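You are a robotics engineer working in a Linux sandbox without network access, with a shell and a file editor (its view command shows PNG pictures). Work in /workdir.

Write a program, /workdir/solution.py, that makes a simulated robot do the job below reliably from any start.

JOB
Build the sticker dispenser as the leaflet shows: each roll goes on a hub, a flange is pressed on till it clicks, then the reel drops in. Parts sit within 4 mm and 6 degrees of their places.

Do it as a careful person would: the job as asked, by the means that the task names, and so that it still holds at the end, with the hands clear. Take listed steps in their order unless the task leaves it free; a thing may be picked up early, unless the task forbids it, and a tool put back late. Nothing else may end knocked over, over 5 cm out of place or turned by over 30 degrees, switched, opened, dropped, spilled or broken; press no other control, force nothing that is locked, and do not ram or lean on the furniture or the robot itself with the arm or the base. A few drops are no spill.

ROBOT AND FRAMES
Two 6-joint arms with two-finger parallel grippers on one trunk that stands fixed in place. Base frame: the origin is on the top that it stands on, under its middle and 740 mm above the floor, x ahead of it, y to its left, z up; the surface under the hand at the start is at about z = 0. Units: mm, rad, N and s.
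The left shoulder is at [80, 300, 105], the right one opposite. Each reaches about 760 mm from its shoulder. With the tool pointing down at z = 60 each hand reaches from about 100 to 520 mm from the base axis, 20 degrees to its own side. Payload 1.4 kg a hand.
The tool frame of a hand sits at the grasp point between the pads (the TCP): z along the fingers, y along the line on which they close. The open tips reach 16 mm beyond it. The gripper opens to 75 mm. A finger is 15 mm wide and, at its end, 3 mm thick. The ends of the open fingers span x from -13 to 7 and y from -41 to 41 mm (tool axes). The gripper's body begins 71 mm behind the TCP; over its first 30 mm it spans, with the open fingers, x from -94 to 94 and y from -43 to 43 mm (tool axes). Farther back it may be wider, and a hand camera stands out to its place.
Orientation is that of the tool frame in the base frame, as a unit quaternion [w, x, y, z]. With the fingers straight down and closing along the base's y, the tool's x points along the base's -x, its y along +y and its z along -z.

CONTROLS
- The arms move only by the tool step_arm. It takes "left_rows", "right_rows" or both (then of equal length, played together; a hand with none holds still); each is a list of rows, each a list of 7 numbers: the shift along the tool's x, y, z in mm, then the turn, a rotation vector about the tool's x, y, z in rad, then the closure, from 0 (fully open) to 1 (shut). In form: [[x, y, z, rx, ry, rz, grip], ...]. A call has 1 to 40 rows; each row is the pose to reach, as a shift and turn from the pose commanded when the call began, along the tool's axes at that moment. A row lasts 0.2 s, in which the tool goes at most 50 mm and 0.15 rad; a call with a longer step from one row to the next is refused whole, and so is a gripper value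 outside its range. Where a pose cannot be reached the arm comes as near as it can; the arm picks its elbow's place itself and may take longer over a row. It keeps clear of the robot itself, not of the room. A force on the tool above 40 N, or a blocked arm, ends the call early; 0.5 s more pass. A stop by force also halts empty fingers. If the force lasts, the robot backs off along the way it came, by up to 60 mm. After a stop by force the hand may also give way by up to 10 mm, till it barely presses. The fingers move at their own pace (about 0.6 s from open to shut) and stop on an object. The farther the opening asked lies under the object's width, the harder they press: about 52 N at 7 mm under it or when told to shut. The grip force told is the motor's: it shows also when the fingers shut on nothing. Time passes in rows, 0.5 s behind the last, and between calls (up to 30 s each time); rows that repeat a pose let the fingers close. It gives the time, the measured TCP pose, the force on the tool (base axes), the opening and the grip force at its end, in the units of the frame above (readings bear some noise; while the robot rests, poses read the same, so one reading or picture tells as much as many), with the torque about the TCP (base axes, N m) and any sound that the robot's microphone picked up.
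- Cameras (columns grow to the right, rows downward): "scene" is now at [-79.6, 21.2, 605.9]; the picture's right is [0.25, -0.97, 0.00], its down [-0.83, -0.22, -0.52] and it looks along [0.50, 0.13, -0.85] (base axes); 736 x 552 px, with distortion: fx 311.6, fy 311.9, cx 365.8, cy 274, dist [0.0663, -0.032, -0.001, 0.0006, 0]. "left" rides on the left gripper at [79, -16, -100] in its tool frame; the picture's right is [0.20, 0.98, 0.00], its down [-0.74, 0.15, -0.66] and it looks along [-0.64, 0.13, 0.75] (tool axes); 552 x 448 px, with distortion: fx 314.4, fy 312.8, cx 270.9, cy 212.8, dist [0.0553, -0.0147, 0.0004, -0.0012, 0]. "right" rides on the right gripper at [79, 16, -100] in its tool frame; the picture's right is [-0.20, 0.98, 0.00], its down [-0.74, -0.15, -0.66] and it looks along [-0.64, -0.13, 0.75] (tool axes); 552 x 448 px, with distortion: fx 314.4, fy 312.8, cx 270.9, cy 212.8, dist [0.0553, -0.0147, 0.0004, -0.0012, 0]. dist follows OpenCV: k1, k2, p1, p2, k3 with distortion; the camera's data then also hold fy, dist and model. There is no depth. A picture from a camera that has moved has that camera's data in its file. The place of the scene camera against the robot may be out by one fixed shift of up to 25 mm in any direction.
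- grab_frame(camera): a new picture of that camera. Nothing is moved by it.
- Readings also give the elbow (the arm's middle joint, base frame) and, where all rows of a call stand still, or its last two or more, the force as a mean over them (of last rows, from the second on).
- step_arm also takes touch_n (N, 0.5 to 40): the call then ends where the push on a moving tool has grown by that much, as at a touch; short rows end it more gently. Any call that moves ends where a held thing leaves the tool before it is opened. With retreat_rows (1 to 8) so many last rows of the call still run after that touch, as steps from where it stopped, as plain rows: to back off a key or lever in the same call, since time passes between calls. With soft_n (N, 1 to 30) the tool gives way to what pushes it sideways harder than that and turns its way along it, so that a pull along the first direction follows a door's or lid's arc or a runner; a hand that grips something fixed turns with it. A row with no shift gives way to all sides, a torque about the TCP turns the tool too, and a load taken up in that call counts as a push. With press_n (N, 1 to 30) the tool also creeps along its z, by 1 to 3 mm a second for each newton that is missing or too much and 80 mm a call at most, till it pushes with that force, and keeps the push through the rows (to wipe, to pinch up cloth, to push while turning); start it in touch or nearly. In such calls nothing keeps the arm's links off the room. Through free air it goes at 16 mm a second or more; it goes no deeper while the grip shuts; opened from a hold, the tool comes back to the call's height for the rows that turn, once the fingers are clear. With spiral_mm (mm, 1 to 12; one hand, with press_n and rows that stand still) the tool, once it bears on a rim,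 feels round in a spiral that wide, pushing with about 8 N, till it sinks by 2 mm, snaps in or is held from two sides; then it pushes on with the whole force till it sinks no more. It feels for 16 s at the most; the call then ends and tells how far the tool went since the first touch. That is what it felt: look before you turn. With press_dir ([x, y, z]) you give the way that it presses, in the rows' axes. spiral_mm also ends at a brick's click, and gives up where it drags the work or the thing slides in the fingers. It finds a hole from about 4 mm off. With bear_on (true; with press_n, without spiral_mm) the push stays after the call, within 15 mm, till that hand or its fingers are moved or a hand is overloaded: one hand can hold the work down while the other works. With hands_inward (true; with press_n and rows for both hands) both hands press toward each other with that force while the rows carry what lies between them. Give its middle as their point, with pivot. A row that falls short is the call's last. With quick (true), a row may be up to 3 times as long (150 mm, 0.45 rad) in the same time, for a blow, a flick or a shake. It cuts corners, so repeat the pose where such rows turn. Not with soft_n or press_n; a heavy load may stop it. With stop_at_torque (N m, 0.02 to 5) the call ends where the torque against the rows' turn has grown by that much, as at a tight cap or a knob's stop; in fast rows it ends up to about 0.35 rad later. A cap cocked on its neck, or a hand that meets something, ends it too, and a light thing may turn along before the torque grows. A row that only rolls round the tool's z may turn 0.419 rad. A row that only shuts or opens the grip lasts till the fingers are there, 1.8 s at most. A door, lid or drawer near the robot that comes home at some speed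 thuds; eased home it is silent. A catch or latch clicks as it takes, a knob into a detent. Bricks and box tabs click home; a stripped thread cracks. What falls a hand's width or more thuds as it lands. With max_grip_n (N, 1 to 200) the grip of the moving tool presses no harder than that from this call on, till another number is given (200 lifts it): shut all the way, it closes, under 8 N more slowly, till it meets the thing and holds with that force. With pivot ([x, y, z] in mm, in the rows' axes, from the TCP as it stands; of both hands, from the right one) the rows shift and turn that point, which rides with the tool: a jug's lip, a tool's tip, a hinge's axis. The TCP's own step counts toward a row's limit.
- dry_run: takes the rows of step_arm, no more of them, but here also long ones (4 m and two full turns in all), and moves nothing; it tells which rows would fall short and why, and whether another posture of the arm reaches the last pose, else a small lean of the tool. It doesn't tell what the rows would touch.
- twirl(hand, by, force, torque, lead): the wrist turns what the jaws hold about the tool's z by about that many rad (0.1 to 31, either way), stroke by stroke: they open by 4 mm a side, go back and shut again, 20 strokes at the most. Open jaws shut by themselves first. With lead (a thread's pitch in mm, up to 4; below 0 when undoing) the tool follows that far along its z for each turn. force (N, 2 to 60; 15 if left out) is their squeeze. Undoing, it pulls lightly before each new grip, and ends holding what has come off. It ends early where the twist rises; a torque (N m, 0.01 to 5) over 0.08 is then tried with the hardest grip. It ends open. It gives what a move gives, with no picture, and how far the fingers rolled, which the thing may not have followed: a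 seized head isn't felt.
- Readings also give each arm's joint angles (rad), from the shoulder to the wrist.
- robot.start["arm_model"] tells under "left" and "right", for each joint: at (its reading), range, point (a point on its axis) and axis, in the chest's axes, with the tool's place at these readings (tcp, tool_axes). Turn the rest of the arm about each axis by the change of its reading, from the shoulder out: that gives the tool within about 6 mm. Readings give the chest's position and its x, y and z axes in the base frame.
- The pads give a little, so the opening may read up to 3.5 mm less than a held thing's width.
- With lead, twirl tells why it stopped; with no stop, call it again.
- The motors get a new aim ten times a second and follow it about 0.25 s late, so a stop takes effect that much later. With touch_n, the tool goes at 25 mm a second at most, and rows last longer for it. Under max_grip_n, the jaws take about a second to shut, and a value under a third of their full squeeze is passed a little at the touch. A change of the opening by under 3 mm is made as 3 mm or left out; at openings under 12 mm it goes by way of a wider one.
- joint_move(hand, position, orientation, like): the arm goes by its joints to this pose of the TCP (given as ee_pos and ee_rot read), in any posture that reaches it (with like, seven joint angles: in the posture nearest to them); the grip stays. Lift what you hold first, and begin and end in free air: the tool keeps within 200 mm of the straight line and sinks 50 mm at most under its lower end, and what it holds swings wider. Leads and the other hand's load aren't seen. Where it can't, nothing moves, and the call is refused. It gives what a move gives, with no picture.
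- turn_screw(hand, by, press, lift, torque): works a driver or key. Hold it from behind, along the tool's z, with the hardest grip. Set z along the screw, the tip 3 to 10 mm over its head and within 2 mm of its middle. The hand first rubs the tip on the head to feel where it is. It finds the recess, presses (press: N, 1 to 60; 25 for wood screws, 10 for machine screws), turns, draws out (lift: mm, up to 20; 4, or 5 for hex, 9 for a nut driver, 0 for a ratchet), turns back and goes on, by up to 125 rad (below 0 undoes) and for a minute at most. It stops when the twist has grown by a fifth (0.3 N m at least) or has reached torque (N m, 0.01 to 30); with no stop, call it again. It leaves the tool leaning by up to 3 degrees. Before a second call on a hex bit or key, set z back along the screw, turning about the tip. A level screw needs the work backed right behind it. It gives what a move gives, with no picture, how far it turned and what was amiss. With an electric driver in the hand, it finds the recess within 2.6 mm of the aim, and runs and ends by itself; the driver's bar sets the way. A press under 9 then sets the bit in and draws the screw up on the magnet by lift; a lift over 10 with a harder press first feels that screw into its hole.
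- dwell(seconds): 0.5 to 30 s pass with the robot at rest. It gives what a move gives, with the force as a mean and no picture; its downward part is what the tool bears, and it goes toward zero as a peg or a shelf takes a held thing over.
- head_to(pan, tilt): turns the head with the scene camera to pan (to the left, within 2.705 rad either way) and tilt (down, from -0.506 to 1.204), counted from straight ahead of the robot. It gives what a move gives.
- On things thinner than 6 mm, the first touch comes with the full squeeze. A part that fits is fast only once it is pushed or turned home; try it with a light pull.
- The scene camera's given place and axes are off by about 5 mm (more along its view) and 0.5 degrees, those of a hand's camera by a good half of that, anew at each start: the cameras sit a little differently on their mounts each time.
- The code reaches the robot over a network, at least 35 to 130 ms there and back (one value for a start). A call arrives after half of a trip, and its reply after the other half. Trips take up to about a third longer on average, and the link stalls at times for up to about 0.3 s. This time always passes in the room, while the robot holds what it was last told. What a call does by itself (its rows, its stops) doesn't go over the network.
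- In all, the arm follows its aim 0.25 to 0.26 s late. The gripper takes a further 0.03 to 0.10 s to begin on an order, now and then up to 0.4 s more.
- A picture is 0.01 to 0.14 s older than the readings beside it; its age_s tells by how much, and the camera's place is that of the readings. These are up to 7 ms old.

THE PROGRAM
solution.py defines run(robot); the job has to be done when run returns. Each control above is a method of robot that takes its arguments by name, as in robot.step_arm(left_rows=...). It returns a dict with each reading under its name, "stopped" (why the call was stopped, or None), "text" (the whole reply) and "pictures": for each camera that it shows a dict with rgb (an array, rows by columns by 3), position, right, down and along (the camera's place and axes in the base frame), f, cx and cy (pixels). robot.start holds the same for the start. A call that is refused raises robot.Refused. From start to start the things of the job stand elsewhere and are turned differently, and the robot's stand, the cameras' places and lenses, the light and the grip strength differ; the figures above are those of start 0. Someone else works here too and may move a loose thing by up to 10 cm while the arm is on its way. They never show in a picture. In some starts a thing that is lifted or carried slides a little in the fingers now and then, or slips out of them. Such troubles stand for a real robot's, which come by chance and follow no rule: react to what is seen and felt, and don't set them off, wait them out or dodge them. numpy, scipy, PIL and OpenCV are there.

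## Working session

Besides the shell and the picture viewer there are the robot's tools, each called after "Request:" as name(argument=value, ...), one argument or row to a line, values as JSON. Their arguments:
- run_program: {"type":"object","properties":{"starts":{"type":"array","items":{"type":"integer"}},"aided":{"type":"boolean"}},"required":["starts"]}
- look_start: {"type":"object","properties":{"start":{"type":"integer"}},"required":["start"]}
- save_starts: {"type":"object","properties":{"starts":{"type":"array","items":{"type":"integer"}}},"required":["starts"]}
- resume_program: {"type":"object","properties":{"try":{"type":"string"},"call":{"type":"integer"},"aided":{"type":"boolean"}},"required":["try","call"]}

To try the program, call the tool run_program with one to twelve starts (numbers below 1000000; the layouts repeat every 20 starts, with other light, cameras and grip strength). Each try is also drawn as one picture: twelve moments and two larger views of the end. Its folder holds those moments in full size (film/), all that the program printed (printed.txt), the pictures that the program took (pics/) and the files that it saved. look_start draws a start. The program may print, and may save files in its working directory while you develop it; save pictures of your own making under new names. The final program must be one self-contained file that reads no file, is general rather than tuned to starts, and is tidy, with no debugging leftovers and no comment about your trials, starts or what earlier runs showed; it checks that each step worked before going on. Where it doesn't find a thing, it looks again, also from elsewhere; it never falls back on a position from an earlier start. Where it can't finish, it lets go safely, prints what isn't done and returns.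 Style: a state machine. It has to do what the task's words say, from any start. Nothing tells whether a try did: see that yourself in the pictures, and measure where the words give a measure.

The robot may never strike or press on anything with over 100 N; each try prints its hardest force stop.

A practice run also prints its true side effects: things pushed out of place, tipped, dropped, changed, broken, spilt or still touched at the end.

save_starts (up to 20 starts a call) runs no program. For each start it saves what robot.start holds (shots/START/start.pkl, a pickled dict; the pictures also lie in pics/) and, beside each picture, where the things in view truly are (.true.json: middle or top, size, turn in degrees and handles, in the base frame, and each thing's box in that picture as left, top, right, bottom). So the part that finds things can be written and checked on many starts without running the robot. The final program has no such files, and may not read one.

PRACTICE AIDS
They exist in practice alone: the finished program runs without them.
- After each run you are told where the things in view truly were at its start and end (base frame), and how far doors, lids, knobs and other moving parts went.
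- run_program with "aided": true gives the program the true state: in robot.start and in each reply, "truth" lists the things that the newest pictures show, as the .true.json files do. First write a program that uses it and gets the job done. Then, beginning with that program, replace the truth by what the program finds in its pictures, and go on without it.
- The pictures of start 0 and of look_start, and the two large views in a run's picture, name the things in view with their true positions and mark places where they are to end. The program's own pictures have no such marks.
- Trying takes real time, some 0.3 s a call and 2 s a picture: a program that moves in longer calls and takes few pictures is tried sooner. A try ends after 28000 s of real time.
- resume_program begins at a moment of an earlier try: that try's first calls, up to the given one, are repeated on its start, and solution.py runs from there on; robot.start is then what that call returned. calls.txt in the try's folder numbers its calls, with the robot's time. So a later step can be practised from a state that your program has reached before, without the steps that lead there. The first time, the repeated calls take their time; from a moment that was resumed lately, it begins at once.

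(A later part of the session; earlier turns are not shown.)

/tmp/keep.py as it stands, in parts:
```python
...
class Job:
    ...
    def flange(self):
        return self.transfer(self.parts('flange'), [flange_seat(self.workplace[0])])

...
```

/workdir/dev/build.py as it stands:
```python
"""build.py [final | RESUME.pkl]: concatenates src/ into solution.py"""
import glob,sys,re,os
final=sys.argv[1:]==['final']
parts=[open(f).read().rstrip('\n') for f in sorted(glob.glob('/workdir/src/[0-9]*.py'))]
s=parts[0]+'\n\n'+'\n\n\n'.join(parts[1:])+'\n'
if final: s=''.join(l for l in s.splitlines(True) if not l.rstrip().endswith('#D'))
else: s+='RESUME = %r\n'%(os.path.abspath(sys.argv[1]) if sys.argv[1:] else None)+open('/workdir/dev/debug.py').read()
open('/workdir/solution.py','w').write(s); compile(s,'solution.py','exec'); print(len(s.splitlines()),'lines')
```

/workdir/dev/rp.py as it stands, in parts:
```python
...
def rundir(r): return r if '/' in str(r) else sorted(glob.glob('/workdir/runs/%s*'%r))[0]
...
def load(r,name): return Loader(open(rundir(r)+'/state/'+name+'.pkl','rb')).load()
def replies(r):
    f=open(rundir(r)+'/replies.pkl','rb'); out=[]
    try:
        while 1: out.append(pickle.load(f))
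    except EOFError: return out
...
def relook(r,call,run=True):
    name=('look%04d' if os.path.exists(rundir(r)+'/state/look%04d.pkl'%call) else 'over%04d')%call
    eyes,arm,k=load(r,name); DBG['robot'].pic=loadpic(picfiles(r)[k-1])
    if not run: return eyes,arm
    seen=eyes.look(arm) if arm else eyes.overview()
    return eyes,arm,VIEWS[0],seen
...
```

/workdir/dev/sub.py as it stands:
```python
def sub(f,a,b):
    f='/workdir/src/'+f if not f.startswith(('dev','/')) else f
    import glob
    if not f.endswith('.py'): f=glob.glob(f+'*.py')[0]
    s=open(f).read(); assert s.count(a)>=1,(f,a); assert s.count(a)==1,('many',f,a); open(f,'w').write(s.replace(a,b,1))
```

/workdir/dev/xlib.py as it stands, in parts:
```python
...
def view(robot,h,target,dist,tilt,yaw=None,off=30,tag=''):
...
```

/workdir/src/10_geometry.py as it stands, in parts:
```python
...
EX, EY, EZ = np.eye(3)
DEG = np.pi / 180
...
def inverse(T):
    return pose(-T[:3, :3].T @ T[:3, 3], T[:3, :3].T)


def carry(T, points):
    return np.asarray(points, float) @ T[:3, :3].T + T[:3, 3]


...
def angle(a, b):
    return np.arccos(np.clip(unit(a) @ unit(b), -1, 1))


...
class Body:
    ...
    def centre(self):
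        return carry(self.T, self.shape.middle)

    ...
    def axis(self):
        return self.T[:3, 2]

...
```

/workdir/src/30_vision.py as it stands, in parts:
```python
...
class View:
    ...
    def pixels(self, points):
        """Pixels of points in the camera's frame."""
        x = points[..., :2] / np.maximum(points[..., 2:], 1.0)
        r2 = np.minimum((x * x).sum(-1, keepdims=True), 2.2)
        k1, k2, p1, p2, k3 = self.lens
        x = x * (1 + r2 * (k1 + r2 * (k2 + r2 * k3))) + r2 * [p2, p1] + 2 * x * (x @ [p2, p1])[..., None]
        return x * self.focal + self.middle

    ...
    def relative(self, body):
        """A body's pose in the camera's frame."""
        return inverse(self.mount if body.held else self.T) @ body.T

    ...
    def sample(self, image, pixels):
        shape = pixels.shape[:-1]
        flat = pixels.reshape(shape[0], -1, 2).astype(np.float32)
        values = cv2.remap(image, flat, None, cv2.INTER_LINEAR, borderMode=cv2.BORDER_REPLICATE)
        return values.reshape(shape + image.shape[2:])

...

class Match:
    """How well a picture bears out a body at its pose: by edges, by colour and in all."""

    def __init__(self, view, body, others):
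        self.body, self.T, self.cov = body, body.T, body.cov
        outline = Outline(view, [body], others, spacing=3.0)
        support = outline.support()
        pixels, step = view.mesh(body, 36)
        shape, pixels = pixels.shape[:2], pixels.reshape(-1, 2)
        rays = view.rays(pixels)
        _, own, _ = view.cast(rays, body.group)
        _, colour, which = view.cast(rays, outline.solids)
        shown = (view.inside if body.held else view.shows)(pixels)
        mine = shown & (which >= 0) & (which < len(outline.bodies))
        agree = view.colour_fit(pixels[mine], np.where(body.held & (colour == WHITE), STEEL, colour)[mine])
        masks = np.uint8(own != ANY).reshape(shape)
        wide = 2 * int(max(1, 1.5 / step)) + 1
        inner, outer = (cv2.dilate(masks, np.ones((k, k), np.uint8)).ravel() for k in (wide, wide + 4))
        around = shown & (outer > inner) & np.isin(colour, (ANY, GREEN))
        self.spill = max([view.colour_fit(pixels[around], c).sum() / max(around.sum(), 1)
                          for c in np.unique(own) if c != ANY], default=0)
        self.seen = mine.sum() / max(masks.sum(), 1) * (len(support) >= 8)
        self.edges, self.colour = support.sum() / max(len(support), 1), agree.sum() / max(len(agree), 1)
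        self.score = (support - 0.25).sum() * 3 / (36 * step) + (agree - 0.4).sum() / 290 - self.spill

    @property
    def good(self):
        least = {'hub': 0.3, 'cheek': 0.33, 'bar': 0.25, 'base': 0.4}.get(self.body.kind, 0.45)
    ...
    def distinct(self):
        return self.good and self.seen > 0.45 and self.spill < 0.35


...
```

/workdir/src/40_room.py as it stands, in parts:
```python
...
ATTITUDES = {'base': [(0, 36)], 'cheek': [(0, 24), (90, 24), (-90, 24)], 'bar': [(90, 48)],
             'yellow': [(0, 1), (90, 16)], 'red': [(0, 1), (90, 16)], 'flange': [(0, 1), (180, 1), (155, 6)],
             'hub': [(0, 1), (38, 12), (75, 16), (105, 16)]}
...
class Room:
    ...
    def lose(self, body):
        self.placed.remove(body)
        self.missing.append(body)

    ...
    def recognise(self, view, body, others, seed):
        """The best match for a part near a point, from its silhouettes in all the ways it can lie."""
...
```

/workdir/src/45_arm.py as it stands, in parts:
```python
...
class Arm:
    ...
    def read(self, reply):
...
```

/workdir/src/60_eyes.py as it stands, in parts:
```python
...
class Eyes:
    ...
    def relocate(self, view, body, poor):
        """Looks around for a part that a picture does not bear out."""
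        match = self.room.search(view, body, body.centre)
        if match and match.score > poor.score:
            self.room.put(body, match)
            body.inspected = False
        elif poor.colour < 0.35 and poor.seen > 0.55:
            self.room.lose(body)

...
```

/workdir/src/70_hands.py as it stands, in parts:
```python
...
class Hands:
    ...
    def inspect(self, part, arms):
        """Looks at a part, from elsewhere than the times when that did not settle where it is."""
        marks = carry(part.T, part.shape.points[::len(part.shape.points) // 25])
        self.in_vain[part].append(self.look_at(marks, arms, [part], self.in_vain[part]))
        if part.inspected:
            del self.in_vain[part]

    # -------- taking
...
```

```bash
cd /workdir && cat dev/rp.py dev/debug.py dev/n.sh dev/r.sh dev/v.py dev/mk.py dev/sub.py; ls runs/017_start27 runs/017_start27/state | head -30
```

```text
"""offline replay helpers"""
exec(open('/workdir/dev/common.py').read())
RESUME=None
_src=open('/workdir/dev/debug.py').read()
exec(_src[:_src.index('def checkpoint')])
def note(*a): print(*[round(float(x),2) if isinstance(x,(float,np.floating)) else x for x in a])
def checkpoint(j): pass
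def rundir(r): return r if '/' in str(r) else sorted(glob.glob('/workdir/runs/%s*'%r))[0]
def picfiles(r): return sorted(f for f in glob.glob(rundir(r)+'/pics/*.png') if not os.path.basename(f).startswith('000'))
class Off:
    Refused=RuntimeError
    def __init__(s): s.pic=None
    def grab_frame(s,camera): return {'pictures':{camera:s.pic}}
DBG['robot']=Off()
def load(r,name): return Loader(open(rundir(r)+'/state/'+name+'.pkl','rb')).load()
def replies(r):
    f=open(rundir(r)+'/replies.pkl','rb'); out=[]
    try:
        while 1: out.append(pickle.load(f))
    except EOFError: return out
VIEWS=[]
_init=View.__init__
def _spy(self,p): _init(self,p); VIEWS[:]=[self]
View.__init__=_spy
def relook(r,call,run=True):
    name=('look%04d' if os.path.exists(rundir(r)+'/state/look%04d.pkl'%call) else 'over%04d')%call
    eyes,arm,k=load(r,name); DBG['robot'].pic=loadpic(picfiles(r)[k-1])
    if not run: return eyes,arm
    seen=eyes.look(arm) if arm else eyes.overview()
    return eyes,arm,VIEWS[0],seen
def show(eyes,view,s=1.5,txt=None,crop=None):
    b=[x for x in eyes.room.bodies if x.kind!='leaflet']+view.load
    im=draw(view,Outline(view,b),s=s,extra=None)
    if crop: h,w=im.shape[:2]; im=im[int(crop[1]*h):int(crop[3]*h),int(crop[0]*w):int(crop[2]*w)].copy()
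    if txt: cv2.putText(im,txt,(5,18),0,0.55,(0,255,255),2)
    return im

# ================================================================ development only
import pickle, time, sys, types, os, traceback
np.set_printoptions(precision=1, suppress=True, linewidth=200)
DBG = {'log': None, 'calls': 0, 'pics': 0, 't': 0.0, 'truth': {}, 'looks': 0, 'robot': None, 't0': time.time(), 'real': 0.0}


DEFAULTS = {'clicked': False}


def note(*a):
    if DBG['log'] is None:
        DBG['log'] = open('notes.txt', 'w')
    print('[%d %.0fs]' % (DBG['calls'], DBG['t']), *[round(float(x), 2) if isinstance(x, (float, np.floating)) else
          tuple(round(float(y), 1) if isinstance(y, float) else y for y in x) if isinstance(x, tuple) else x for x in a], file=DBG['log'], flush=True)


class Spy:
    def __init__(self, robot):
        self.robot, self.start, self.Refused = robot, robot.start, robot.Refused
        self.replies = open('replies.pkl', 'wb')

    def __getattr__(self, name):
        def call(**kw):
            t = time.time()
            DBG['calls'] += 1
            try:
                r = getattr(self.robot, name)(**kw)
            except self.Refused as e:
                note('REFUSED', name, e)
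                raise
            DBG['real'] += time.time() - t
            DBG['t'] = r.get('t', DBG['t'])
            if r.get('truth'):
                DBG['truth'] = r['truth']
            if DBG['calls'] > 700 + DBG.get('c0', 0):
                raise SystemError('too many calls')
            DBG['pics'] += name == 'grab_frame'
            pickle.dump((name, kw, {k: v for k, v in r.items() if k != 'pictures'}), self.replies)
            odd = [l for l in r.get('text', '').splitlines() if not l.startswith(('t:', 'left_', 'right_', 'chest', 'head pan', 'left joints', 'right joints', 'stops so far'))]
            if name != 'grab_frame' and (r.get('stopped') or odd):
                note('REPLY', name, r.get('stopped'), ' / '.join(odd)[:200])
            return r
        return call


class Saver(pickle.Pickler):
    def persistent_id(self, o):
        if isinstance(o, Spy):
            return ('robot',)
        if isinstance(o, type) and globals().get(o.__name__) is o and o.__name__ not in ('Rotation', 'ConvexHull'):
            return ('class', o.__name__)
        if isinstance(o, Shape):
            for k, s in SHAPES.items():
                if s is o:
                    return ('shape', k)
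        return None


class Loader(pickle.Unpickler):
    def persistent_load(self, p):
        return DBG['robot'] if p[0] == 'robot' else globals()[p[1]] if p[0] == 'class' else SHAPES[p[1]]


NAMES = {'cheek': 'side cheek', 'hub': 'reel hub', 'yellow': 'yellow sticker roll', 'red': 'red sticker roll', 'flange': 'reel flange', 'bar': 'peel bar'}


def truth(room, part):
    """The part's true centre less the model's, both against the base, in the base's axes."""
    try:
        base = room.parts('base')[0]
        tb = next(t for t in DBG['truth'] if t['name'] == 'dispenser base')
        mine = carry(inverse(base.T), part.centre) - base.shape.middle
        R = turn(EZ * tb['yaw'] * DEG)
        all_ = [(np.array(t['centre']) - tb['centre']) @ R for t in DBG['truth'] if t['name'] == NAMES[part.kind]]
        best = min(all_, key=lambda p: np.linalg.norm(p - mine))
        return 'true %s err %s' % (best + base.shape.middle, best - mine)
    except Exception:
        return ''


def checkpoint(job):
    note('==', job.state, *[b.kind + '?' for b in job.room.missing], '(%.0f/%.0f)' % (DBG['real'], time.time() - DBG['t0']))
    os.makedirs('state', exist_ok=True)
    Saver(open('state/job_%s%04d.pkl' % (job.state, DBG['calls']), 'wb')).dump(job)


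def _wrap():
    look, overview = Eyes.look, Eyes.overview

    def logged_look(self, arm):
        os.makedirs('state', exist_ok=True)
        Saver(open('state/look%04d.pkl' % (DBG['calls'] + 1), 'wb')).dump((self, arm, DBG['pics'] + 1))
        before, was = arm.T, {b: (b.T, b.inspected) for b in self.room.placed + [arm.load] * bool(arm.load)}
        seen = look(self, arm)
        d = twist_to(before, arm.T, before[:3, 3])
        moved = ['%s%s%s' % (b.kind, '' if was[b][1] else '*', twist_to(was[b][0], b.T, b.centre)[:3].round(1)) for b in seen
                 if b in was and np.linalg.norm(twist_to(was[b][0], b.T, b.centre)[:3]) > 0.7]
        note('  look', DBG['pics'], arm.name[0], d[:3], d[3:] / DEG, ''.join(b.kind[0] if b.kind != 'bar' else 'B' for b in seen), *moved,
             *['NEW ' + b.kind for b in self.room.placed if b not in was], *['LOST ' + b.kind for b in was if b in self.room.missing])
        return seen

    def logged_overview(self, picture=None):
        os.makedirs('state', exist_ok=True)
        Saver(open('state/over%04d.pkl' % (DBG['calls'] + 1), 'wb')).dump((self, None, DBG['pics'] + 1))
        was = {b: b.T for b in self.room.placed}
        overview(self, picture)
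        note('  overview', DBG['pics'], *['NEW %s%s' % (b.kind, b.centre.round()) for b in self.room.placed if b not in was],
             *['MOVED %s%s' % (b.kind, b.centre.round()) for b in self.room.placed if b in was and b.T is not was[b]],
             *['LOST ' + b.kind for b in was if b in self.room.missing])
    Eyes.look, Eyes.overview = logged_look, logged_overview


def run(robot):
    _wrap()
    DBG['robot'] = Spy(robot)
    try:
        if RESUME:
            job = Loader(open(RESUME, 'rb')).load()
            DBG['calls'] = DBG['c0'] = int(RESUME[-8:-4])
            for arm in job.arms:
                for k, v in DEFAULTS.items():
                    arm.__dict__.setdefault(k, v)
        else:
            job = Job(DBG['robot'])
        job.run()
    except Exception:
        note(traceback.format_exc())
        print(traceback.format_exc()[-900:])
    note('END real %.0f/%.0f' % (DBG['real'], time.time() - DBG['t0']))
    print('calls', DBG['calls'], 't', DBG['t'], 'real %.0f/%.0f' % (DBG['real'], time.time() - DBG['t0']))
#!/bin/bash
# n.sh RUN: the main lines of the notes
grep -v "  look\|travel\|overview\|align\|take miss\|== \(decide\|plan\|take\|bring\|insert\|release\|press\)\|at grasp\|\] bring" $(ls -d /workdir/runs/$1* | head -1)/notes.txt | cut -c1-${2:-150}
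#!/bin/bash
# r.sh RUN A B [width]: notes of calls A..B
awk -v a=$2 -v b=$3 '{n=substr($1,2)+0; if(n>=a&&n<=b) print}' $(ls -d /workdir/runs/$1* | head -1)/notes.txt | grep -v "travel\|== \(decide\|plan\|take\)" | cut -c1-${4:-150} | head -70
"""v.py RUN [-s scale] [-c x0,y0,x1,y1] CALL...: replays looks, draws pics/a.png"""
exec(open('/workdir/dev/rp.py').read())
a=sys.argv[2:]; s=1.4; crop=None; cols=2
while a[0][0]=='-':
    if a[0]=='-s': s=float(a[1])
    if a[0]=='-c': crop=list(map(float,a[1].split(',')))
    if a[0]=='-n': cols=int(a[1])
    a=a[2:]
ims=[]
for c in map(int,a):
    t=time.time(); eyes,arm,v,seen=relook(sys.argv[1],c); t=time.time()-t
    out=[]
    for b in eyes.room.placed+v.load[1:]:
        m=Match(v,b,[x for x in eyes.room.bodies+v.load if x is not b])
        if m.seen>0.1: out.append('%s%s(%.2f %.2f %.2f)'%(b.kind,'+' if seen and b in seen else '',m.seen,m.edges,m.colour))
    print(c,'%.1fs'%t,*out)
    ims.append(show(eyes,v,s,str(c),crop))
grid(ims,min(cols,len(ims)),'/workdir/pics/a.png')
"""mk.py RUN STATE body.py: solution = library + a test body with job loaded from a state"""
import subprocess,sys,glob
d=sorted(glob.glob('/workdir/runs/%s*'%sys.argv[1]))[0]
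subprocess.run(['python3','/workdir/dev/build.py',d+'/state/'+sys.argv[2]+'.pkl'])
s=open('/workdir/solution.py').read().replace('        job.run()\n','        test(job, DBG["robot"])\n')
open('/workdir/solution.py','w').write(s+'\n'+open(sys.argv[3]).read())
def sub(f,a,b):
    f='/workdir/src/'+f if not f.startswith(('dev','/')) else f
    import glob
    if not f.endswith('.py'): f=glob.glob(f+'*.py')[0]
    s=open(f).read(); assert s.count(a)>=1,(f,a); assert s.count(a)==1,('many',f,a); open(f,'w').write(s.replace(a,b,1))
runs/017_start27:
calls.txt
film
film.png
notes.txt
pics
printed.txt
replies.pkl
solution.py
state

runs/017_start27/state:
job_bring0024.pkl
job_bring0054.pkl
job_bring0079.pkl
job_decide0016.pkl
job_decide0042.pkl
job_decide0068.pkl
job_decide0091.pkl
job_decide0095.pkl
job_decide0099.pkl
job_decide0102.pkl
job_decide0105.pkl
job_decide0108.pkl
job_decide0111.pkl
job_decide0114.pkl
job_decide0117.pkl
job_decide0121.pkl
job_decide0124.pkl
job_decide0127.pkl
```

```bash
cd /workdir && dev/n.sh 017_start37 200 | tail -32
```

```text
[121 188s] left flange False False true [-161.5   28.2   73.5] err [ 0.7 -0.2 -1.2]
[122 188s] PLAN the yellow reel | hub [ 327.1 -147.2   54.7] right lean 54 cost 6.94 to [337.7  11.1  73.7] base
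[131 202s] gap 53.3 54 25.4
[147 226s] entered 0 16.51 of 24 [0.6 0.1 0. ]
[148 229s] seated 0.03 [2. 2. 1.]
[151 232s] == verify (250/362)
[153 236s] left hub True False [2.7 3.5] true [-48.3  17.2  64.5] err [ 0.5 -1.7  1.4]
[154 236s] workplaces [40.6 35.1]
[154 236s] PLAN the hub for the red roll | hub [319.7 189.8  52.8] left lean 0 cost 3.8 to [323.7 222.6  11. ] board
[163 255s] gap 23.2 24 52.5
[173 264s] entered 0 10.28 of 10 [ 2.8 -0.9  7.4]
[179 270s] entered 1 3.53 of 10 [ 0.2 -0.8  1.8]
[180 271s] seated 0.26 [ 4.  -1.4  2.3]
[183 274s] == verify (289/409)
[183 274s] left hub True True true [208.4  34.6  45.5] err [ 0.1 -0.3 -0.6]
[184 274s] PLAN the red roll | red [436.  369.1  29.5] left lean -12 cost 4.47 to [323.8 222.2  33.2] hub
[193 286s] gap 52.9 54 20.8
[203 296s] entered 0 58.25 of 66.0 [ 0.8  0.  -0.1]
[204 301s] seated -0.5 [1.1 1.4 5.3]
[207 305s] == verify (320/445)
[207 305s] left red True False [1.9 1. ] true [209.4  35.7  44.5] err [ 0.4 -1.5 -1.1]
[208 305s] TROUBLE no way is found
[208 305s] == recover (321/446)
[217 324s] TROUBLE no way is found
[217 324s] == recover (335/463)
[228 358s] TROUBLE no way is found
[228 358s] == recover (358/491)
[235 375s] TROUBLE no way is found
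[235 375s] == recover (370/507)
[242 397s] TROUBLE no way is found
[242 397s] == recover (384/523)
[243 407s] END real 389/528
```

```bash
cd /workdir && cat > /tmp/a.py <<'E'
exec(open('/workdir/dev/rp.py').read())
job=load('017_start37','job_recover0242')
for b in job.room.placed: print(b.kind,b.centre,b.axis.round(2)*100,b.inspected)
rep=replies('017_start37')
for t in rep[0][2].get('truth',[]) or []: print(t['name'],t['centre'])
E
python3 /tmp/a.py; dev/r.sh 017_start37 208 242 170 | grep look; grep -n "start 17\|^17" truth.txt | head -3; cat dev/common.py | head -40
```

```text
base [355.9  13.6  51.4] [  0.   0. 100.] False
bar [243.7  36.9  23.1] [   0. -100.   -0.] False
hub [323.8 224.3  57. ] [  0.  -0. 100.] False
flange [194.2 281.6  11.6] [ 24.   2. -97.] False
dispenser base [366.0, 6.0, 52.0]
side cheek [440.0, 230.0, 49.0]
reel hub [331.0, 182.0, 53.0]
yellow sticker roll [404.0, -266.0, 30.0]
side cheek [440.0, -170.0, 49.0]
reel hub [335.0, -155.0, 55.0]
red sticker roll [447.0, 360.0, 30.0]
peel bar [254.0, 30.0, 23.0]
reel flange [208.0, 273.0, 13.0]
reel flange [238.0, -314.0, 14.0]
yellow t-shirt [329.0, -528.0, 32.0]
green work board [355.0, 30.0, 12.0]
duster [282.0, 595.0, 20.0]
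sticker dispenser leaflet [621.0, 41.0, 133.0]
[216 324s]   look 81 r [-3.9 -1.2 -1.8] [-0.8  0.5  0.4] hf hub*[0.6 1.5 2.1] flange*[-2.5  2.   5.4]
[223 345s]   look 85 r [-0.5  0.1 -0. ] [0.  0.1 0.1] f flange*[0.4 4.7 3.3]
[227 358s]   look 87 l [-0.  -0.1  0.3] [-0.  -0.1  0. ] h hub*[-0.6 -1.2 -2. ]
[234 375s]   look 91 r [-1.9 -0.8 -1.8] [-0.6  0.4  0.4] hf hub*[0.5 1.8 2.2] flange*[-5.5 -1.9 -2.2]
[241 397s]   look 95 r [-0.8 -0.8 -1.2] [-0.5  0.2  0.2] hf
247:--- start 17
exec(open('/workdir/dev/dl.py').read())
def q2R(q): return Rotation.from_quat([q[1],q[2],q[3],q[0]]).as_matrix()
KIND={'reel hub':'hub','reel flange':'flange','red sticker roll':'red','yellow sticker roll':'yellow','side cheek':'cheek','peel bar':'bar','dispenser base':'base','green work board':'board'}
def from_truth(truth):
    B=[]
    for t in truth:
        k=KIND.get(t['name']); c=np.array(t['centre']); T=None
        if k=='board': T=pose((c[0],c[1],9))
        elif k=='base': T=yawed((c[0],c[1],9),t['yaw']*DEG)
        elif k=='cheek': T=yawed((c[0],c[1],9),np.pi)
        elif k=='bar': T=pose(c,turn(EX*np.pi/2))
        elif k and t.get('tilt')==0: T=pose((c[0],c[1],t['foot_top_z'][0]))
        if T is not None: B.append(Body(k,T))
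    return B
def set_gripper(v,h,gap,M):
    v.mount=M; g=gripper_body(h,gap)
    for hl in g.shape.hulls: v.hide(carry(inverse(M),hl[2]))
    return g
```

```bash
cd /workdir && python3 dev/v.py 017_start37 -s 1.3 216 223 234 241
```

```text
216 0.8s base(0.26 0.50 0.84) bar(0.48 0.14 0.93) hub+(1.00 0.63 0.82) flange+(1.00 0.78 0.99)
223 0.3s flange+(1.00 0.67 0.97)
234 0.7s base(0.12 0.69 0.96) bar(0.21 0.25 0.85) hub+(1.00 0.64 0.80) flange+(1.00 0.76 0.97)
241 0.7s base(0.11 0.63 0.98) bar(0.24 0.25 0.84) hub+(1.00 0.65 0.81) flange+(1.00 0.76 0.97)
```

View /workdir/pics/a.png

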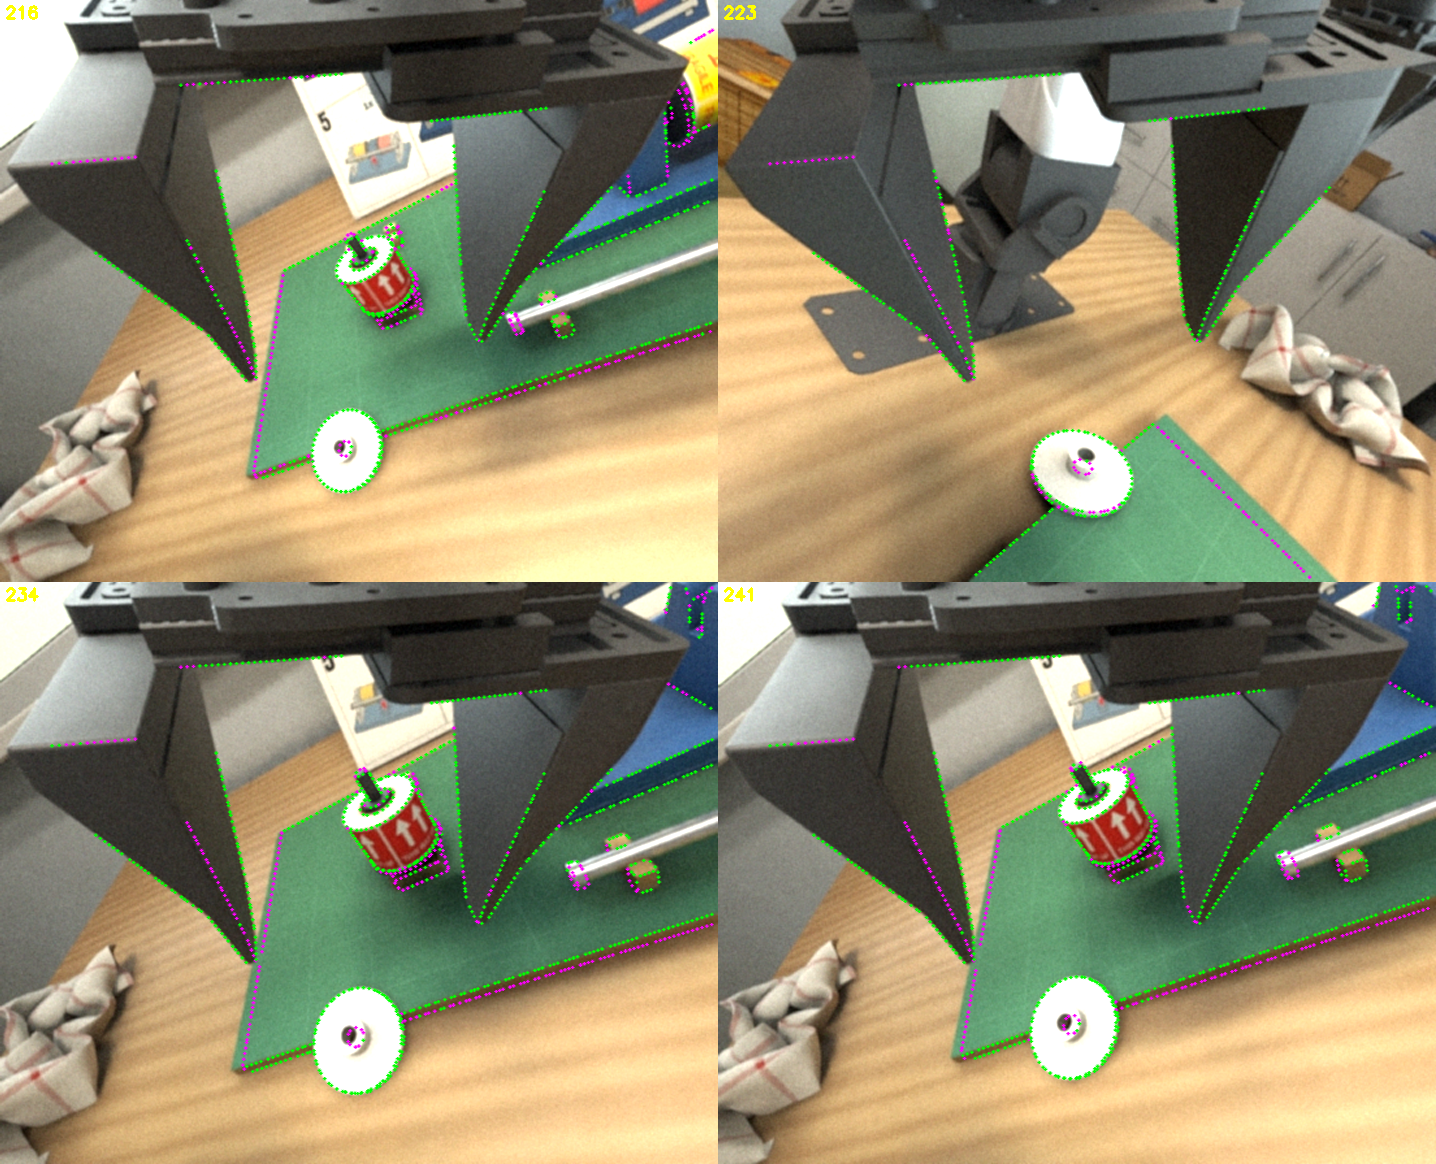

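```bash
cd /workdir && cat > /tmp/e.py <<'E'
exec(open('/workdir/dev/sub.py').read())
sub('30','''        self.score = (support - 0.25).sum() * 3 / (36 * step) + (agree - 0.4).sum() / 290 - self.spill
''','''        self.score = (support - 0.25).sum() * 3 / (36 * step) + (agree - 0.4).sum() / 290 - self.spill
        if body.kind == 'flange':
            self.score += 3 * self.seen * hole_contrast(view, body)
''')
sub('30','''class Match:
''','''def hole_contrast(view, flange):
    """How much darker a flange's hole is than the face around it; this tells which way up it lies."""
    T, a = view.relative(flange), np.arange(12) * np.pi / 6
    z = flange.shape.hi[2] if T[:3, 2] @ T[:3, 3] < 0 else 0
    rings = view.pixels(carry(T, [np.c_[r * np.cos(a), r * np.sin(a), z + 0 * a] for r in (3.2, 7.8)]))
    inner, outer = view.sample(view.image, rings).mean((1, 2)) + 1
    return max(1 - inner / outer, -0.1)


class Match:
''')
sub('40',"'flange': [(0, 1), (180, 1), (155, 6)],","'flange': [(0, 1), (15, 4), (180, 1), (155, 6)],")
E
python3 /tmp/e.py; python3 dev/build.py; cat > dev/f1.py <<'E'
"""flange recognition over stored looks"""
exec(open('/workdir/dev/rp.py').read())
for r in sys.argv[1:]:
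    d=rundir(r); out=[]
    for f in sorted(glob.glob(d+'/state/look*.pkl')):
        eyes,arm,k=load(r,os.path.basename(f)[:-4])
        cam=(arm.T@arm.mount)
        fl=[b for b in eyes.room.placed if b.kind=='flange' and b.centre[2]<30 and np.linalg.norm(b.centre-cam[:3,3])<400 and carry(inverse(cam),b.centre)[2]>0.8*np.linalg.norm(b.centre-cam[:3,3])]
        if not fl: continue
        eyes,arm,v,seen=relook(r,int(f[-8:-4]))
        for b in eyes.room.parts('flange'):
            others=[x for x in eyes.room.bodies if x is not b]+v.load
            if b.centre[2]>30 or np.linalg.norm(b.centre-v.centre)>400 or Match(v,b,others).seen<0.5: continue
            m=eyes.room.recognise(v,b,others,b.centre)
            out.append('%s:%d/%.2f'%(f[-7:-4],angle(m.body.axis,EZ)/DEG,hole_contrast(v,m.body)))
        if len(out)>22: break
    print(r,*out)
E
time python3 dev/f1.py 017_start37 017_start27 017_start24 017_start36 2>&1 | cut -c1-420
```

```text
2500 lines
017_start37 090:15/0.71 093:15/0.63 095:15/0.59 216:14/0.67 223:14/0.68 234:14/0.75 241:14/0.74
017_start27 056:155/-0.10 058:155/0.01 062:155/-0.00 064:155/0.01 068:155/-0.01 095:13/0.76 102:13/0.76 105:155/-0.04 108:159/0.06 111:4/0.24 114:155/0.03 117:154/0.03 124:13/0.77 127:156/0.16 130:14/0.05 133:155/0.03 136:158/0.08 139:155/-0.02 146:13/0.77 149:155/-0.03 152:14/0.01
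017_start24 130:14/0.85 134:14/0.70 136:14/0.63 207:0/0.73 214:0/0.71 222:0/0.67
017_start36 009:0/0.70 118:0/0.73 120:0/0.66 188:17/0.79 190:17/0.78 191:17/0.79 193:17/0.79 196:17/0.80 196:0/0.77 199:0/0.77 202:0/0.76 204:0/0.80 305:0/0.79 308:0/0.74 311:0/0.70 317:0/0.71 331:0/0.71 337:0/0.72 343:0/0.71 349:0/0.71 355:0/0.71 361:0/0.70 367:0/0.69
real	0m54.674s
user	1m14.578s
sys	0m0.852s
```

```bash
cd /workdir && python3 dev/v.py 017_start27 -s 1.0 -n 3 1 56 105 111 127 95; grep -A14 "start 7$" truth.txt | grep -i flange; dev/r.sh 017_start27 0 16 250 | grep -i "overview\|NEW"
```

```text
1 6.7s base(1.00 0.80 0.93) cheek(0.95 0.60 0.88) yellow(1.00 0.87 0.75) hub(1.00 0.55 0.96) flange(1.00 0.79 0.96)
56 0.6s base+(0.23 0.78 0.96) hub+(0.17 0.73 0.95) flange+(0.76 0.46 0.61) cheek+(0.91 0.58 0.96)
105 0.4s flange(0.59 0.07 0.42)
111 1.2s red+(0.68 0.81 0.78) flange(0.54 0.05 0.31) hub+(0.86 0.73 0.88)
127 0.4s flange(0.55 0.09 0.49)
95 0.7s hub+(0.81 0.66 0.83) flange+(1.00 0.71 0.97)
   s reel flange [207.0, -151.0, 13.0] [58.0, 58.0, 12.0] -22.0 15 [-2.0, 29.0]
[0 0s]   overview 0 NEW base[414.  97.  51.] NEW cheek[453. -77.  48.] NEW yellow[ 416. -207.   30.] NEW hub[348. -62.  55.] NEW hub[402. 331.  46.] NEW flange[ 221. -157.    6.]
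[7 20s]   overview 1 NEW cheek[453. 323.  49.] NEW bar[273. 124.  17.] NEW red[401. 438.  30.]
[11 28s]   look 3 l [ 0.3  3.8 -1.6] [ 0.6  0.1 -0. ] bc NEW flange
```

View /workdir/pics/a.png

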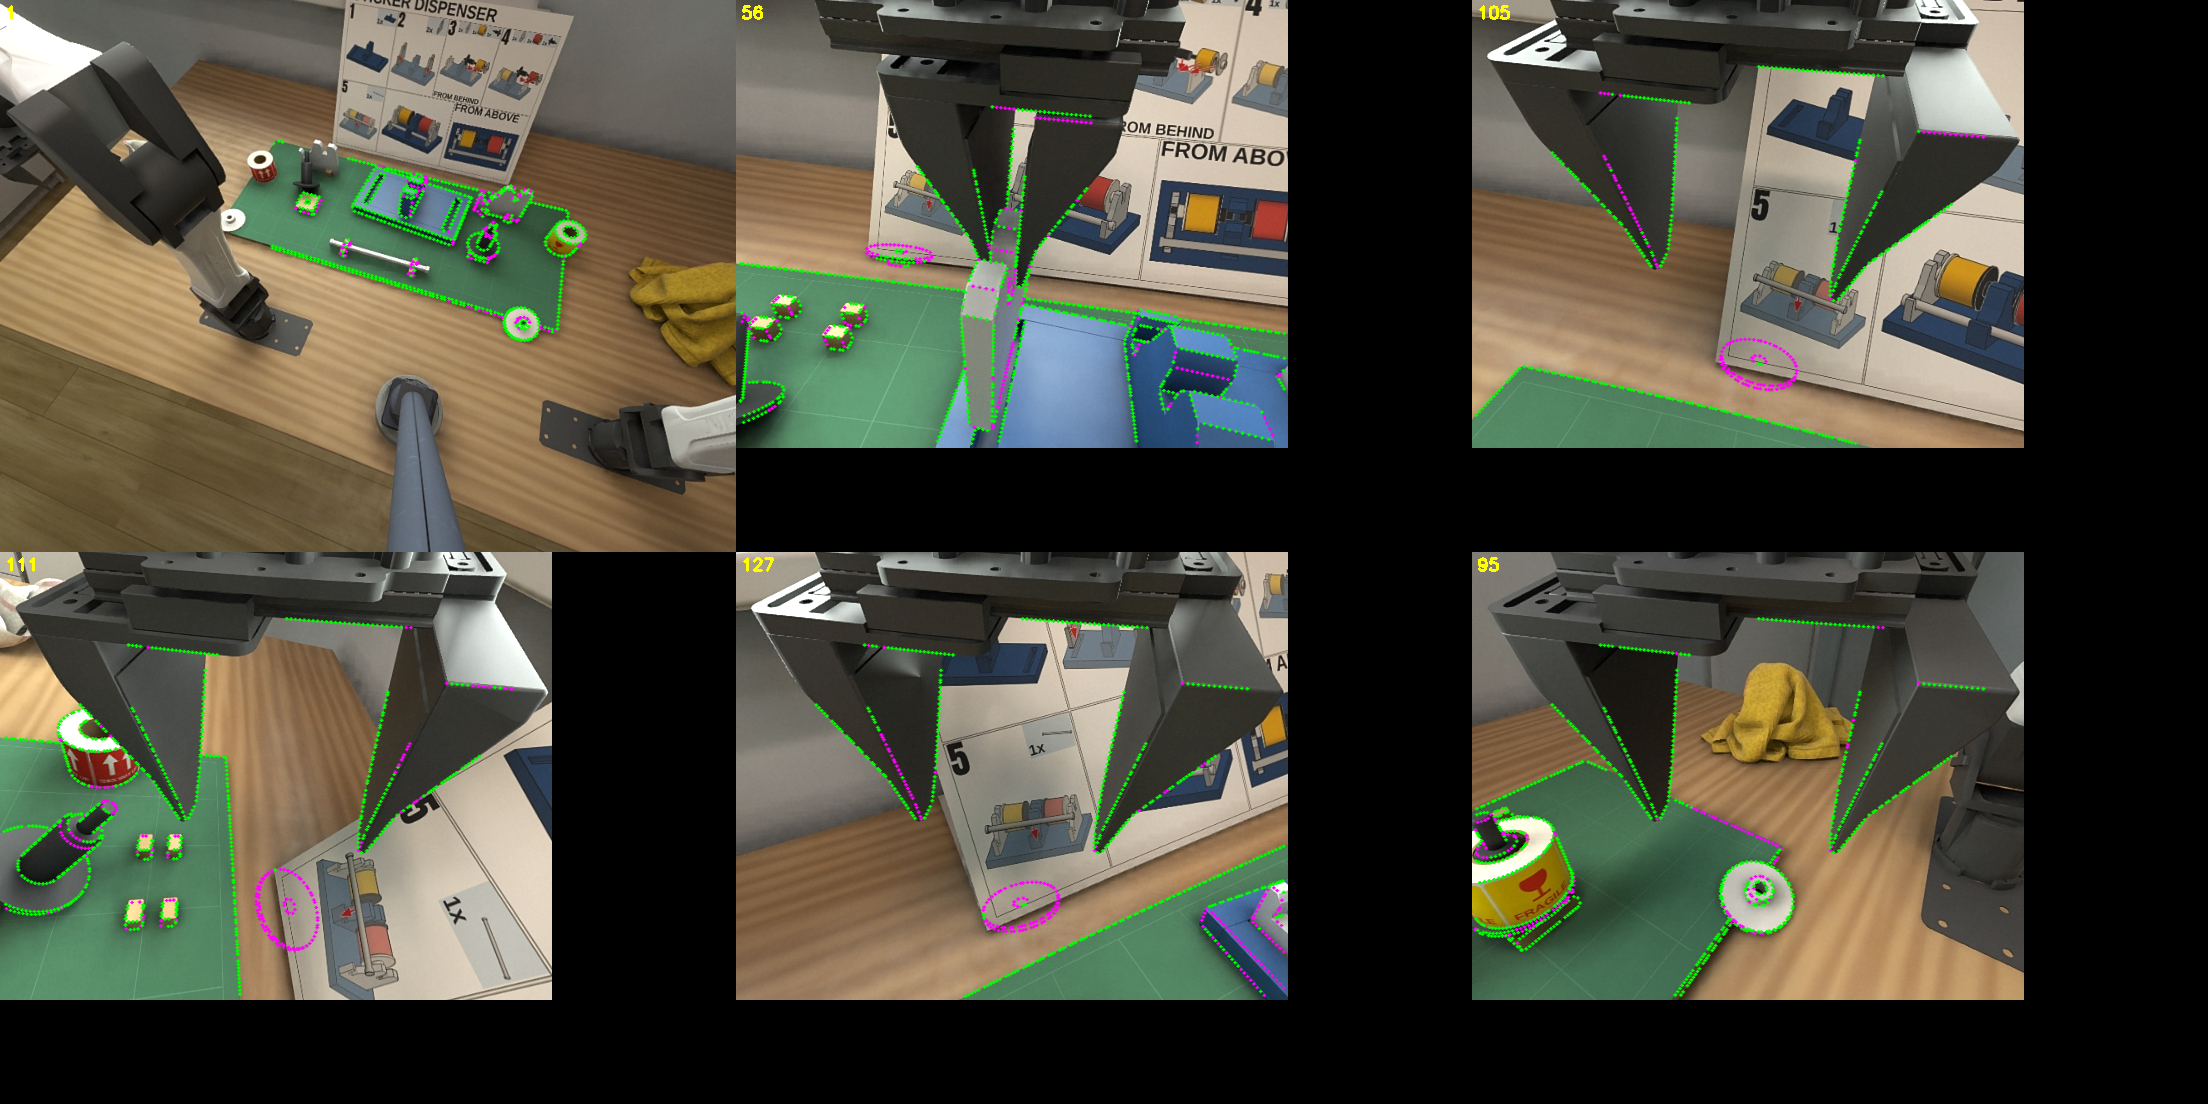

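```bash
cd /workdir && cat > /tmp/e.py <<'E'
exec(open('/workdir/dev/sub.py').read())
sub('30','''        if body.kind == 'flange':
            self.score += 3 * self.seen * hole_contrast(view, body)
''','''        self.hole = hole_contrast(view, body) if body.kind == 'flange' else 1.0
        self.score += 3 * self.seen * self.hole * (body.kind == 'flange')
''')
sub('30',"return self.good and self.seen > 0.45 and self.spill < 0.35","return self.good and self.seen > 0.45 and self.spill < 0.35 and self.hole > 0.08")
sub('60',"elif poor.colour < 0.35 and poor.seen > 0.55:","elif poor.colour < 0.35 and poor.seen > 0.55 or poor.edges < 0.12 and poor.colour < 0.6 and poor.seen > 0.5:")
sub('70','''        if part.inspected:
            del self.in_vain[part]
''','''        if part.inspected or len(self.in_vain[part]) > 3:
            del self.in_vain[part]
            if not part.inspected and part in self.room.placed:
                self.room.lose(part)
''')
sub('70','''that did not settle where it is."""''','''that did not settle where it is.

        A part that no look bears out counts as missing.
        """''')
E
python3 /tmp/e.py; python3 dev/build.py; cat > /tmp/a.py <<'E'
exec(open('/workdir/dev/rp.py').read())
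for d in sorted(glob.glob('/workdir/runs/017*')):
    f=sorted(glob.glob(d+'/state/over*.pkl'))[2]
    eyes,arm,v,seen=relook(d,int(f[-8:-4]))
    print(d[-2:],f[-8:-4],*['%s %.2f'%(b.centre.round(),hole_contrast(v,b)) for b in eyes.room.parts('flange') if Match(v,b,[]).seen>0.5],[b.kind for b in eyes.room.missing])
E
python3 /tmp/a.py
```

```text
2505 lines
21 0019 [  82. -140.    6.] 0.64 ['flange']
24 0019 [218. -40.   9.] 0.50 ['flange']
25 0017 [ 242. -200.   15.] 0.51 [255. 365.  13.] -0.08 []
27 0017 [ 221. -157.    6.] 0.40 [541. 301.  10.] 0.01 []
28 0017 [ 227. -182.   15.] 0.59 [207. 264.   9.] 0.17 []
30 0017 [ 122. -118.    6.] 0.56 [212. 322.  15.] 0.52 []
32 0017 [ 152. -238.   15.] 0.57 [180. 368.  15.] 0.48 []
33 0017 [277.  56.  15.] 0.62 [ 258. -460.   15.] 0.50 []
34 0019 [ 212. -224.    6.] 0.65 ['flange']
36 0019 [242.  76.  15.] 0.45 [ 208. -416.   15.] -0.10 ['bar']
37 0017 [198. 281.   6.] 0.17 [ 228. -306.    5.] -0.05 []
38 0017 [ 200. -212.    9.] 0.24 [243. 263.  15.] 0.46 []
```

```bash
cd /workdir && dev/r.sh 017_start36 186 270 175 | grep -v "overview\|take miss" | head -60
```

```text
[188 360s]   look 64 r [ 0.6  0.7 -0.2] [ 0.4 -0.4  0.1] fbhf flange*[ 0.5 -5.9  0.2]
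[188 360s] bring [-0.1  0.  -0. ] [ 0. -0.  0.]
[190 363s]   look 65 r [0.1 0.8 0. ] [ 0.1 -0.1  0.1] fbf
[190 363s] == insert (497/618)
[191 363s]   look 66 r [ 0.  0. -0.] [-0. -0.  0.] fbf
[191 363s] align [ 1.8 -0.5 -1.6] -> [ 1.8 -0.5 -1.5] [ 0.1 -0.3 -0. ]
[193 365s]   look 67 r [0.4 0.3 0.2] [ 0.1 -0.1 -0. ] fbf
[193 365s] entered 0 0.5 of 0.0 [-0.9  1.7  2.7]
[193 365s] == release (501/623)
[196 369s]   look 68 r [-0.1  0.2 -0. ] [ 0.3 -0.2 -0. ] bhff flange*[-0.4 -1.2  0.2]
[196 369s] == verify (507/629)
[196 369s] left flange True False [350.7   0.1] true [ 150.  -106.     5.5] err [-0.1  0.  -0.8]
[197 369s] PLAN the flange on the yellow roll | flange [ 207.6 -421.6   14.5] right lean -18 cost 7.21 to [333.2 -31.4  77. ] hub
[199 377s]   look 70 r [ 0.3  1.1 -1.4] [0.4 0.  0.2] 
[200 377s] PLAN the flange on the yellow roll | flange [ 265.2 -368.7   15.2] right lean -18 cost 7.8 to [333.2 -31.4  77. ] hub
[202 382s]   look 72 r [ 0.8 -0.2  0.3] [ 0.3 -0.5 -0.3] bhf
[204 384s]   look 73 r [0.1 0.7 0. ] [-0.  -0.1  0.3] bhf
[208 388s] at grasp [ 2.2 -0.6 -0.7]
[209 389s] gap 19.0 20 56.7
[211 391s]   look 74 r [ 0.3 -0.  -0.2] [ 0.2 -0.2 -0. ] fbh
[211 391s] == bring (529/656)
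[213 398s]   look 75 r [-0.3  0.  -0.6] [-0.5 -0.2  0.1] frh
[213 398s] bring [-0.  -0.2 -0. ] [ 0.  0. -0.]
[215 401s]   look 76 r [-0.5  0.3  0. ] [-0.1 -0.1  0.1] frh
[215 401s] == insert (540/668)
[216 401s]   look 77 r [-0.1 -0.   0. ] [-0. -0. -0.] frh
[216 401s] align [-0.  -0.2 -0.9] -> [ 0.1 -0.2 -0.9] [ 0.1 -0.2 -0. ]
[218 404s]   look 78 r [-0.3  0.1 -0.3] [ 0.1 -0.1  0. ] frh
[218 404s] entered 0 22.38 of 22.0 [1.7 1.4 4.2]
[220 405s]   look 79 r [-0.2 -0.2 -0. ] [-0.1  0.1 -0. ] frh
[220 405s] align [ 0.6  0.5 -0.5] -> [ 1.   0.7 -0.5] [ 0.2 -0.2 -0. ]
[223 407s]   look 80 r [-0.2  0.  -0.3] [-0.1  0.  -0. ] frh
[223 407s] align [ 0.2  0.2 -0.6] -> [ 0.4  0.1 -0.2] [ 0.1 -0.2 -0. ]
[225 414s] REPLY step_arm None the right tool went since the first touch: [7.9, 4.8, 1.1]
[226 414s]   look 81 r [0.  1.1 0.6] [ 0.4 -0.2  0.2] frh hub[4.8 2.2 0.2]
[226 414s] entered 1 24.1 of 22.0 [ 1.9  1.9 10.5]
[231 421s]   look 82 r [-0.2  0.4  0.7] [ 0.  -0.2 -0. ] frh hub[-4.9 -3.3  0.1]
[231 421s] align [2.1 1.5 3.2] -> [-3.  -2.2  2.6] [ 0.4 -0.7 -0. ]
[235 424s]   look 83 r [0.9 0.3 0.1] [-0.1  0.  -0.1] frh
[235 424s] align [0.9 0.  2.2] -> [-0.7 -0.6  2.2] [ 0.5 -0.6 -0. ]
[237 443s] REPLY step_arm None the right tool went since the first touch: [0.5, 0.5, -0.1]
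[238 443s]   look 84 r [-0.3  0.7  0.4] [ 0.1 -0.1  0. ] frh
[238 443s] entered 2 22.47 of 22.0 [ 2.7  2.7 12.2]
[243 448s]   look 85 r [ 1.3  0.6 -0.2] [-0.   0.  -0.1] frh
[243 448s] align [1.8 0.8 2. ] -> [ 0.  -0.2  2.3] [ 0.5 -0.6 -0. ]
[245 467s] REPLY step_arm None the right tool went since the first touch: [1.0, 1.4, -0.1]
[246 467s]   look 86 r [ 0.2 -0.6  0.6] [ 0.1 -0.2 -0.2] frh
[246 467s] entered 3 22.26 of 22.0 [ 2.3  2.  12. ]
[251 471s]   look 87 r [0.1 1.  0.2] [-0.2  0.1  0.1] frh
[251 471s] align [1.9 2.1 2.3] -> [1.4 0.8 2.1] [ 0.9 -0.8  0. ]
[255 474s]   look 88 r [-0.1 -0.2 -0.3] [-0.2  0.1 -0. ] frh
[255 474s] align [1.5 0.7 1.6] -> [1.4 0.8 2. ] [ 0.6 -0.5  0. ]
[259 478s]   look 89 r [-0.3  0.6  0.1] [-0.2  0.1  0. ] frh
[259 478s] align [2.3 2.7 1.9] -> [2.4 1.7 1.9] [ 0.8 -0.8 -0. ]
[263 480s]   look 90 r [-0.3  0.4  0.2] [ 0.1 -0.2  0.1] frh
[263 480s] align [1.2 1.6 2.4] -> [1.6 1.2 2.2] [ 0.3 -0.4 -0. ]
[265 500s] REPLY step_arm None the right tool went since the first touch: [0.2, 0.2, 0.0]
[266 500s]   look 91 r [ 0.  -0.2  0.1] [ 0.1 -0.2 -0.1] frh hub[ 1.9  1.6 -0.3]
[266 500s] entered 4 22.45 of 22.0 [ 0.   0.1 12.3]
```

```bash
cd /workdir && python3 dev/v.py 017_start36 -s 3.2 -c 0.3,0.45,0.7,0.95 -n 3 211 215 218 226 238 170
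```

```text
211 0.5s base+(0.13 0.67 0.96) hub+(0.78 0.64 0.96) flange(0.15 0.02 0.00) flange+(0.87 0.71 0.99)
215 0.2s red+(1.00 0.74 0.78) hub+(0.79 0.66 0.83) flange+(0.87 0.73 0.99)
218 0.2s red+(1.00 0.75 0.78) hub+(0.77 0.73 0.85) flange+(0.87 0.71 0.99)
226 0.5s red+(1.00 0.74 0.79) hub+(0.78 0.40 0.74) flange+(0.87 0.68 0.99)
238 0.3s red+(1.00 0.76 0.79) hub+(0.82 0.70 0.82) flange+(0.87 0.71 0.99)Traceback (most recent call last):
  File "/workdir/dev/v.py", line 11, in <module>
    t=time.time(); eyes,arm,v,seen=relook(sys.argv[1],c); t=time.time()-t
                                   ~~~~~~^^^^^^^^^^^^^^^
  File "<string>", line 27, in relook
  File "<string>", line 15, in load
FileNotFoundError: [Errno 2] No such file or directory: '/workdir/runs/017_start36/state/over0170.pkl'
```

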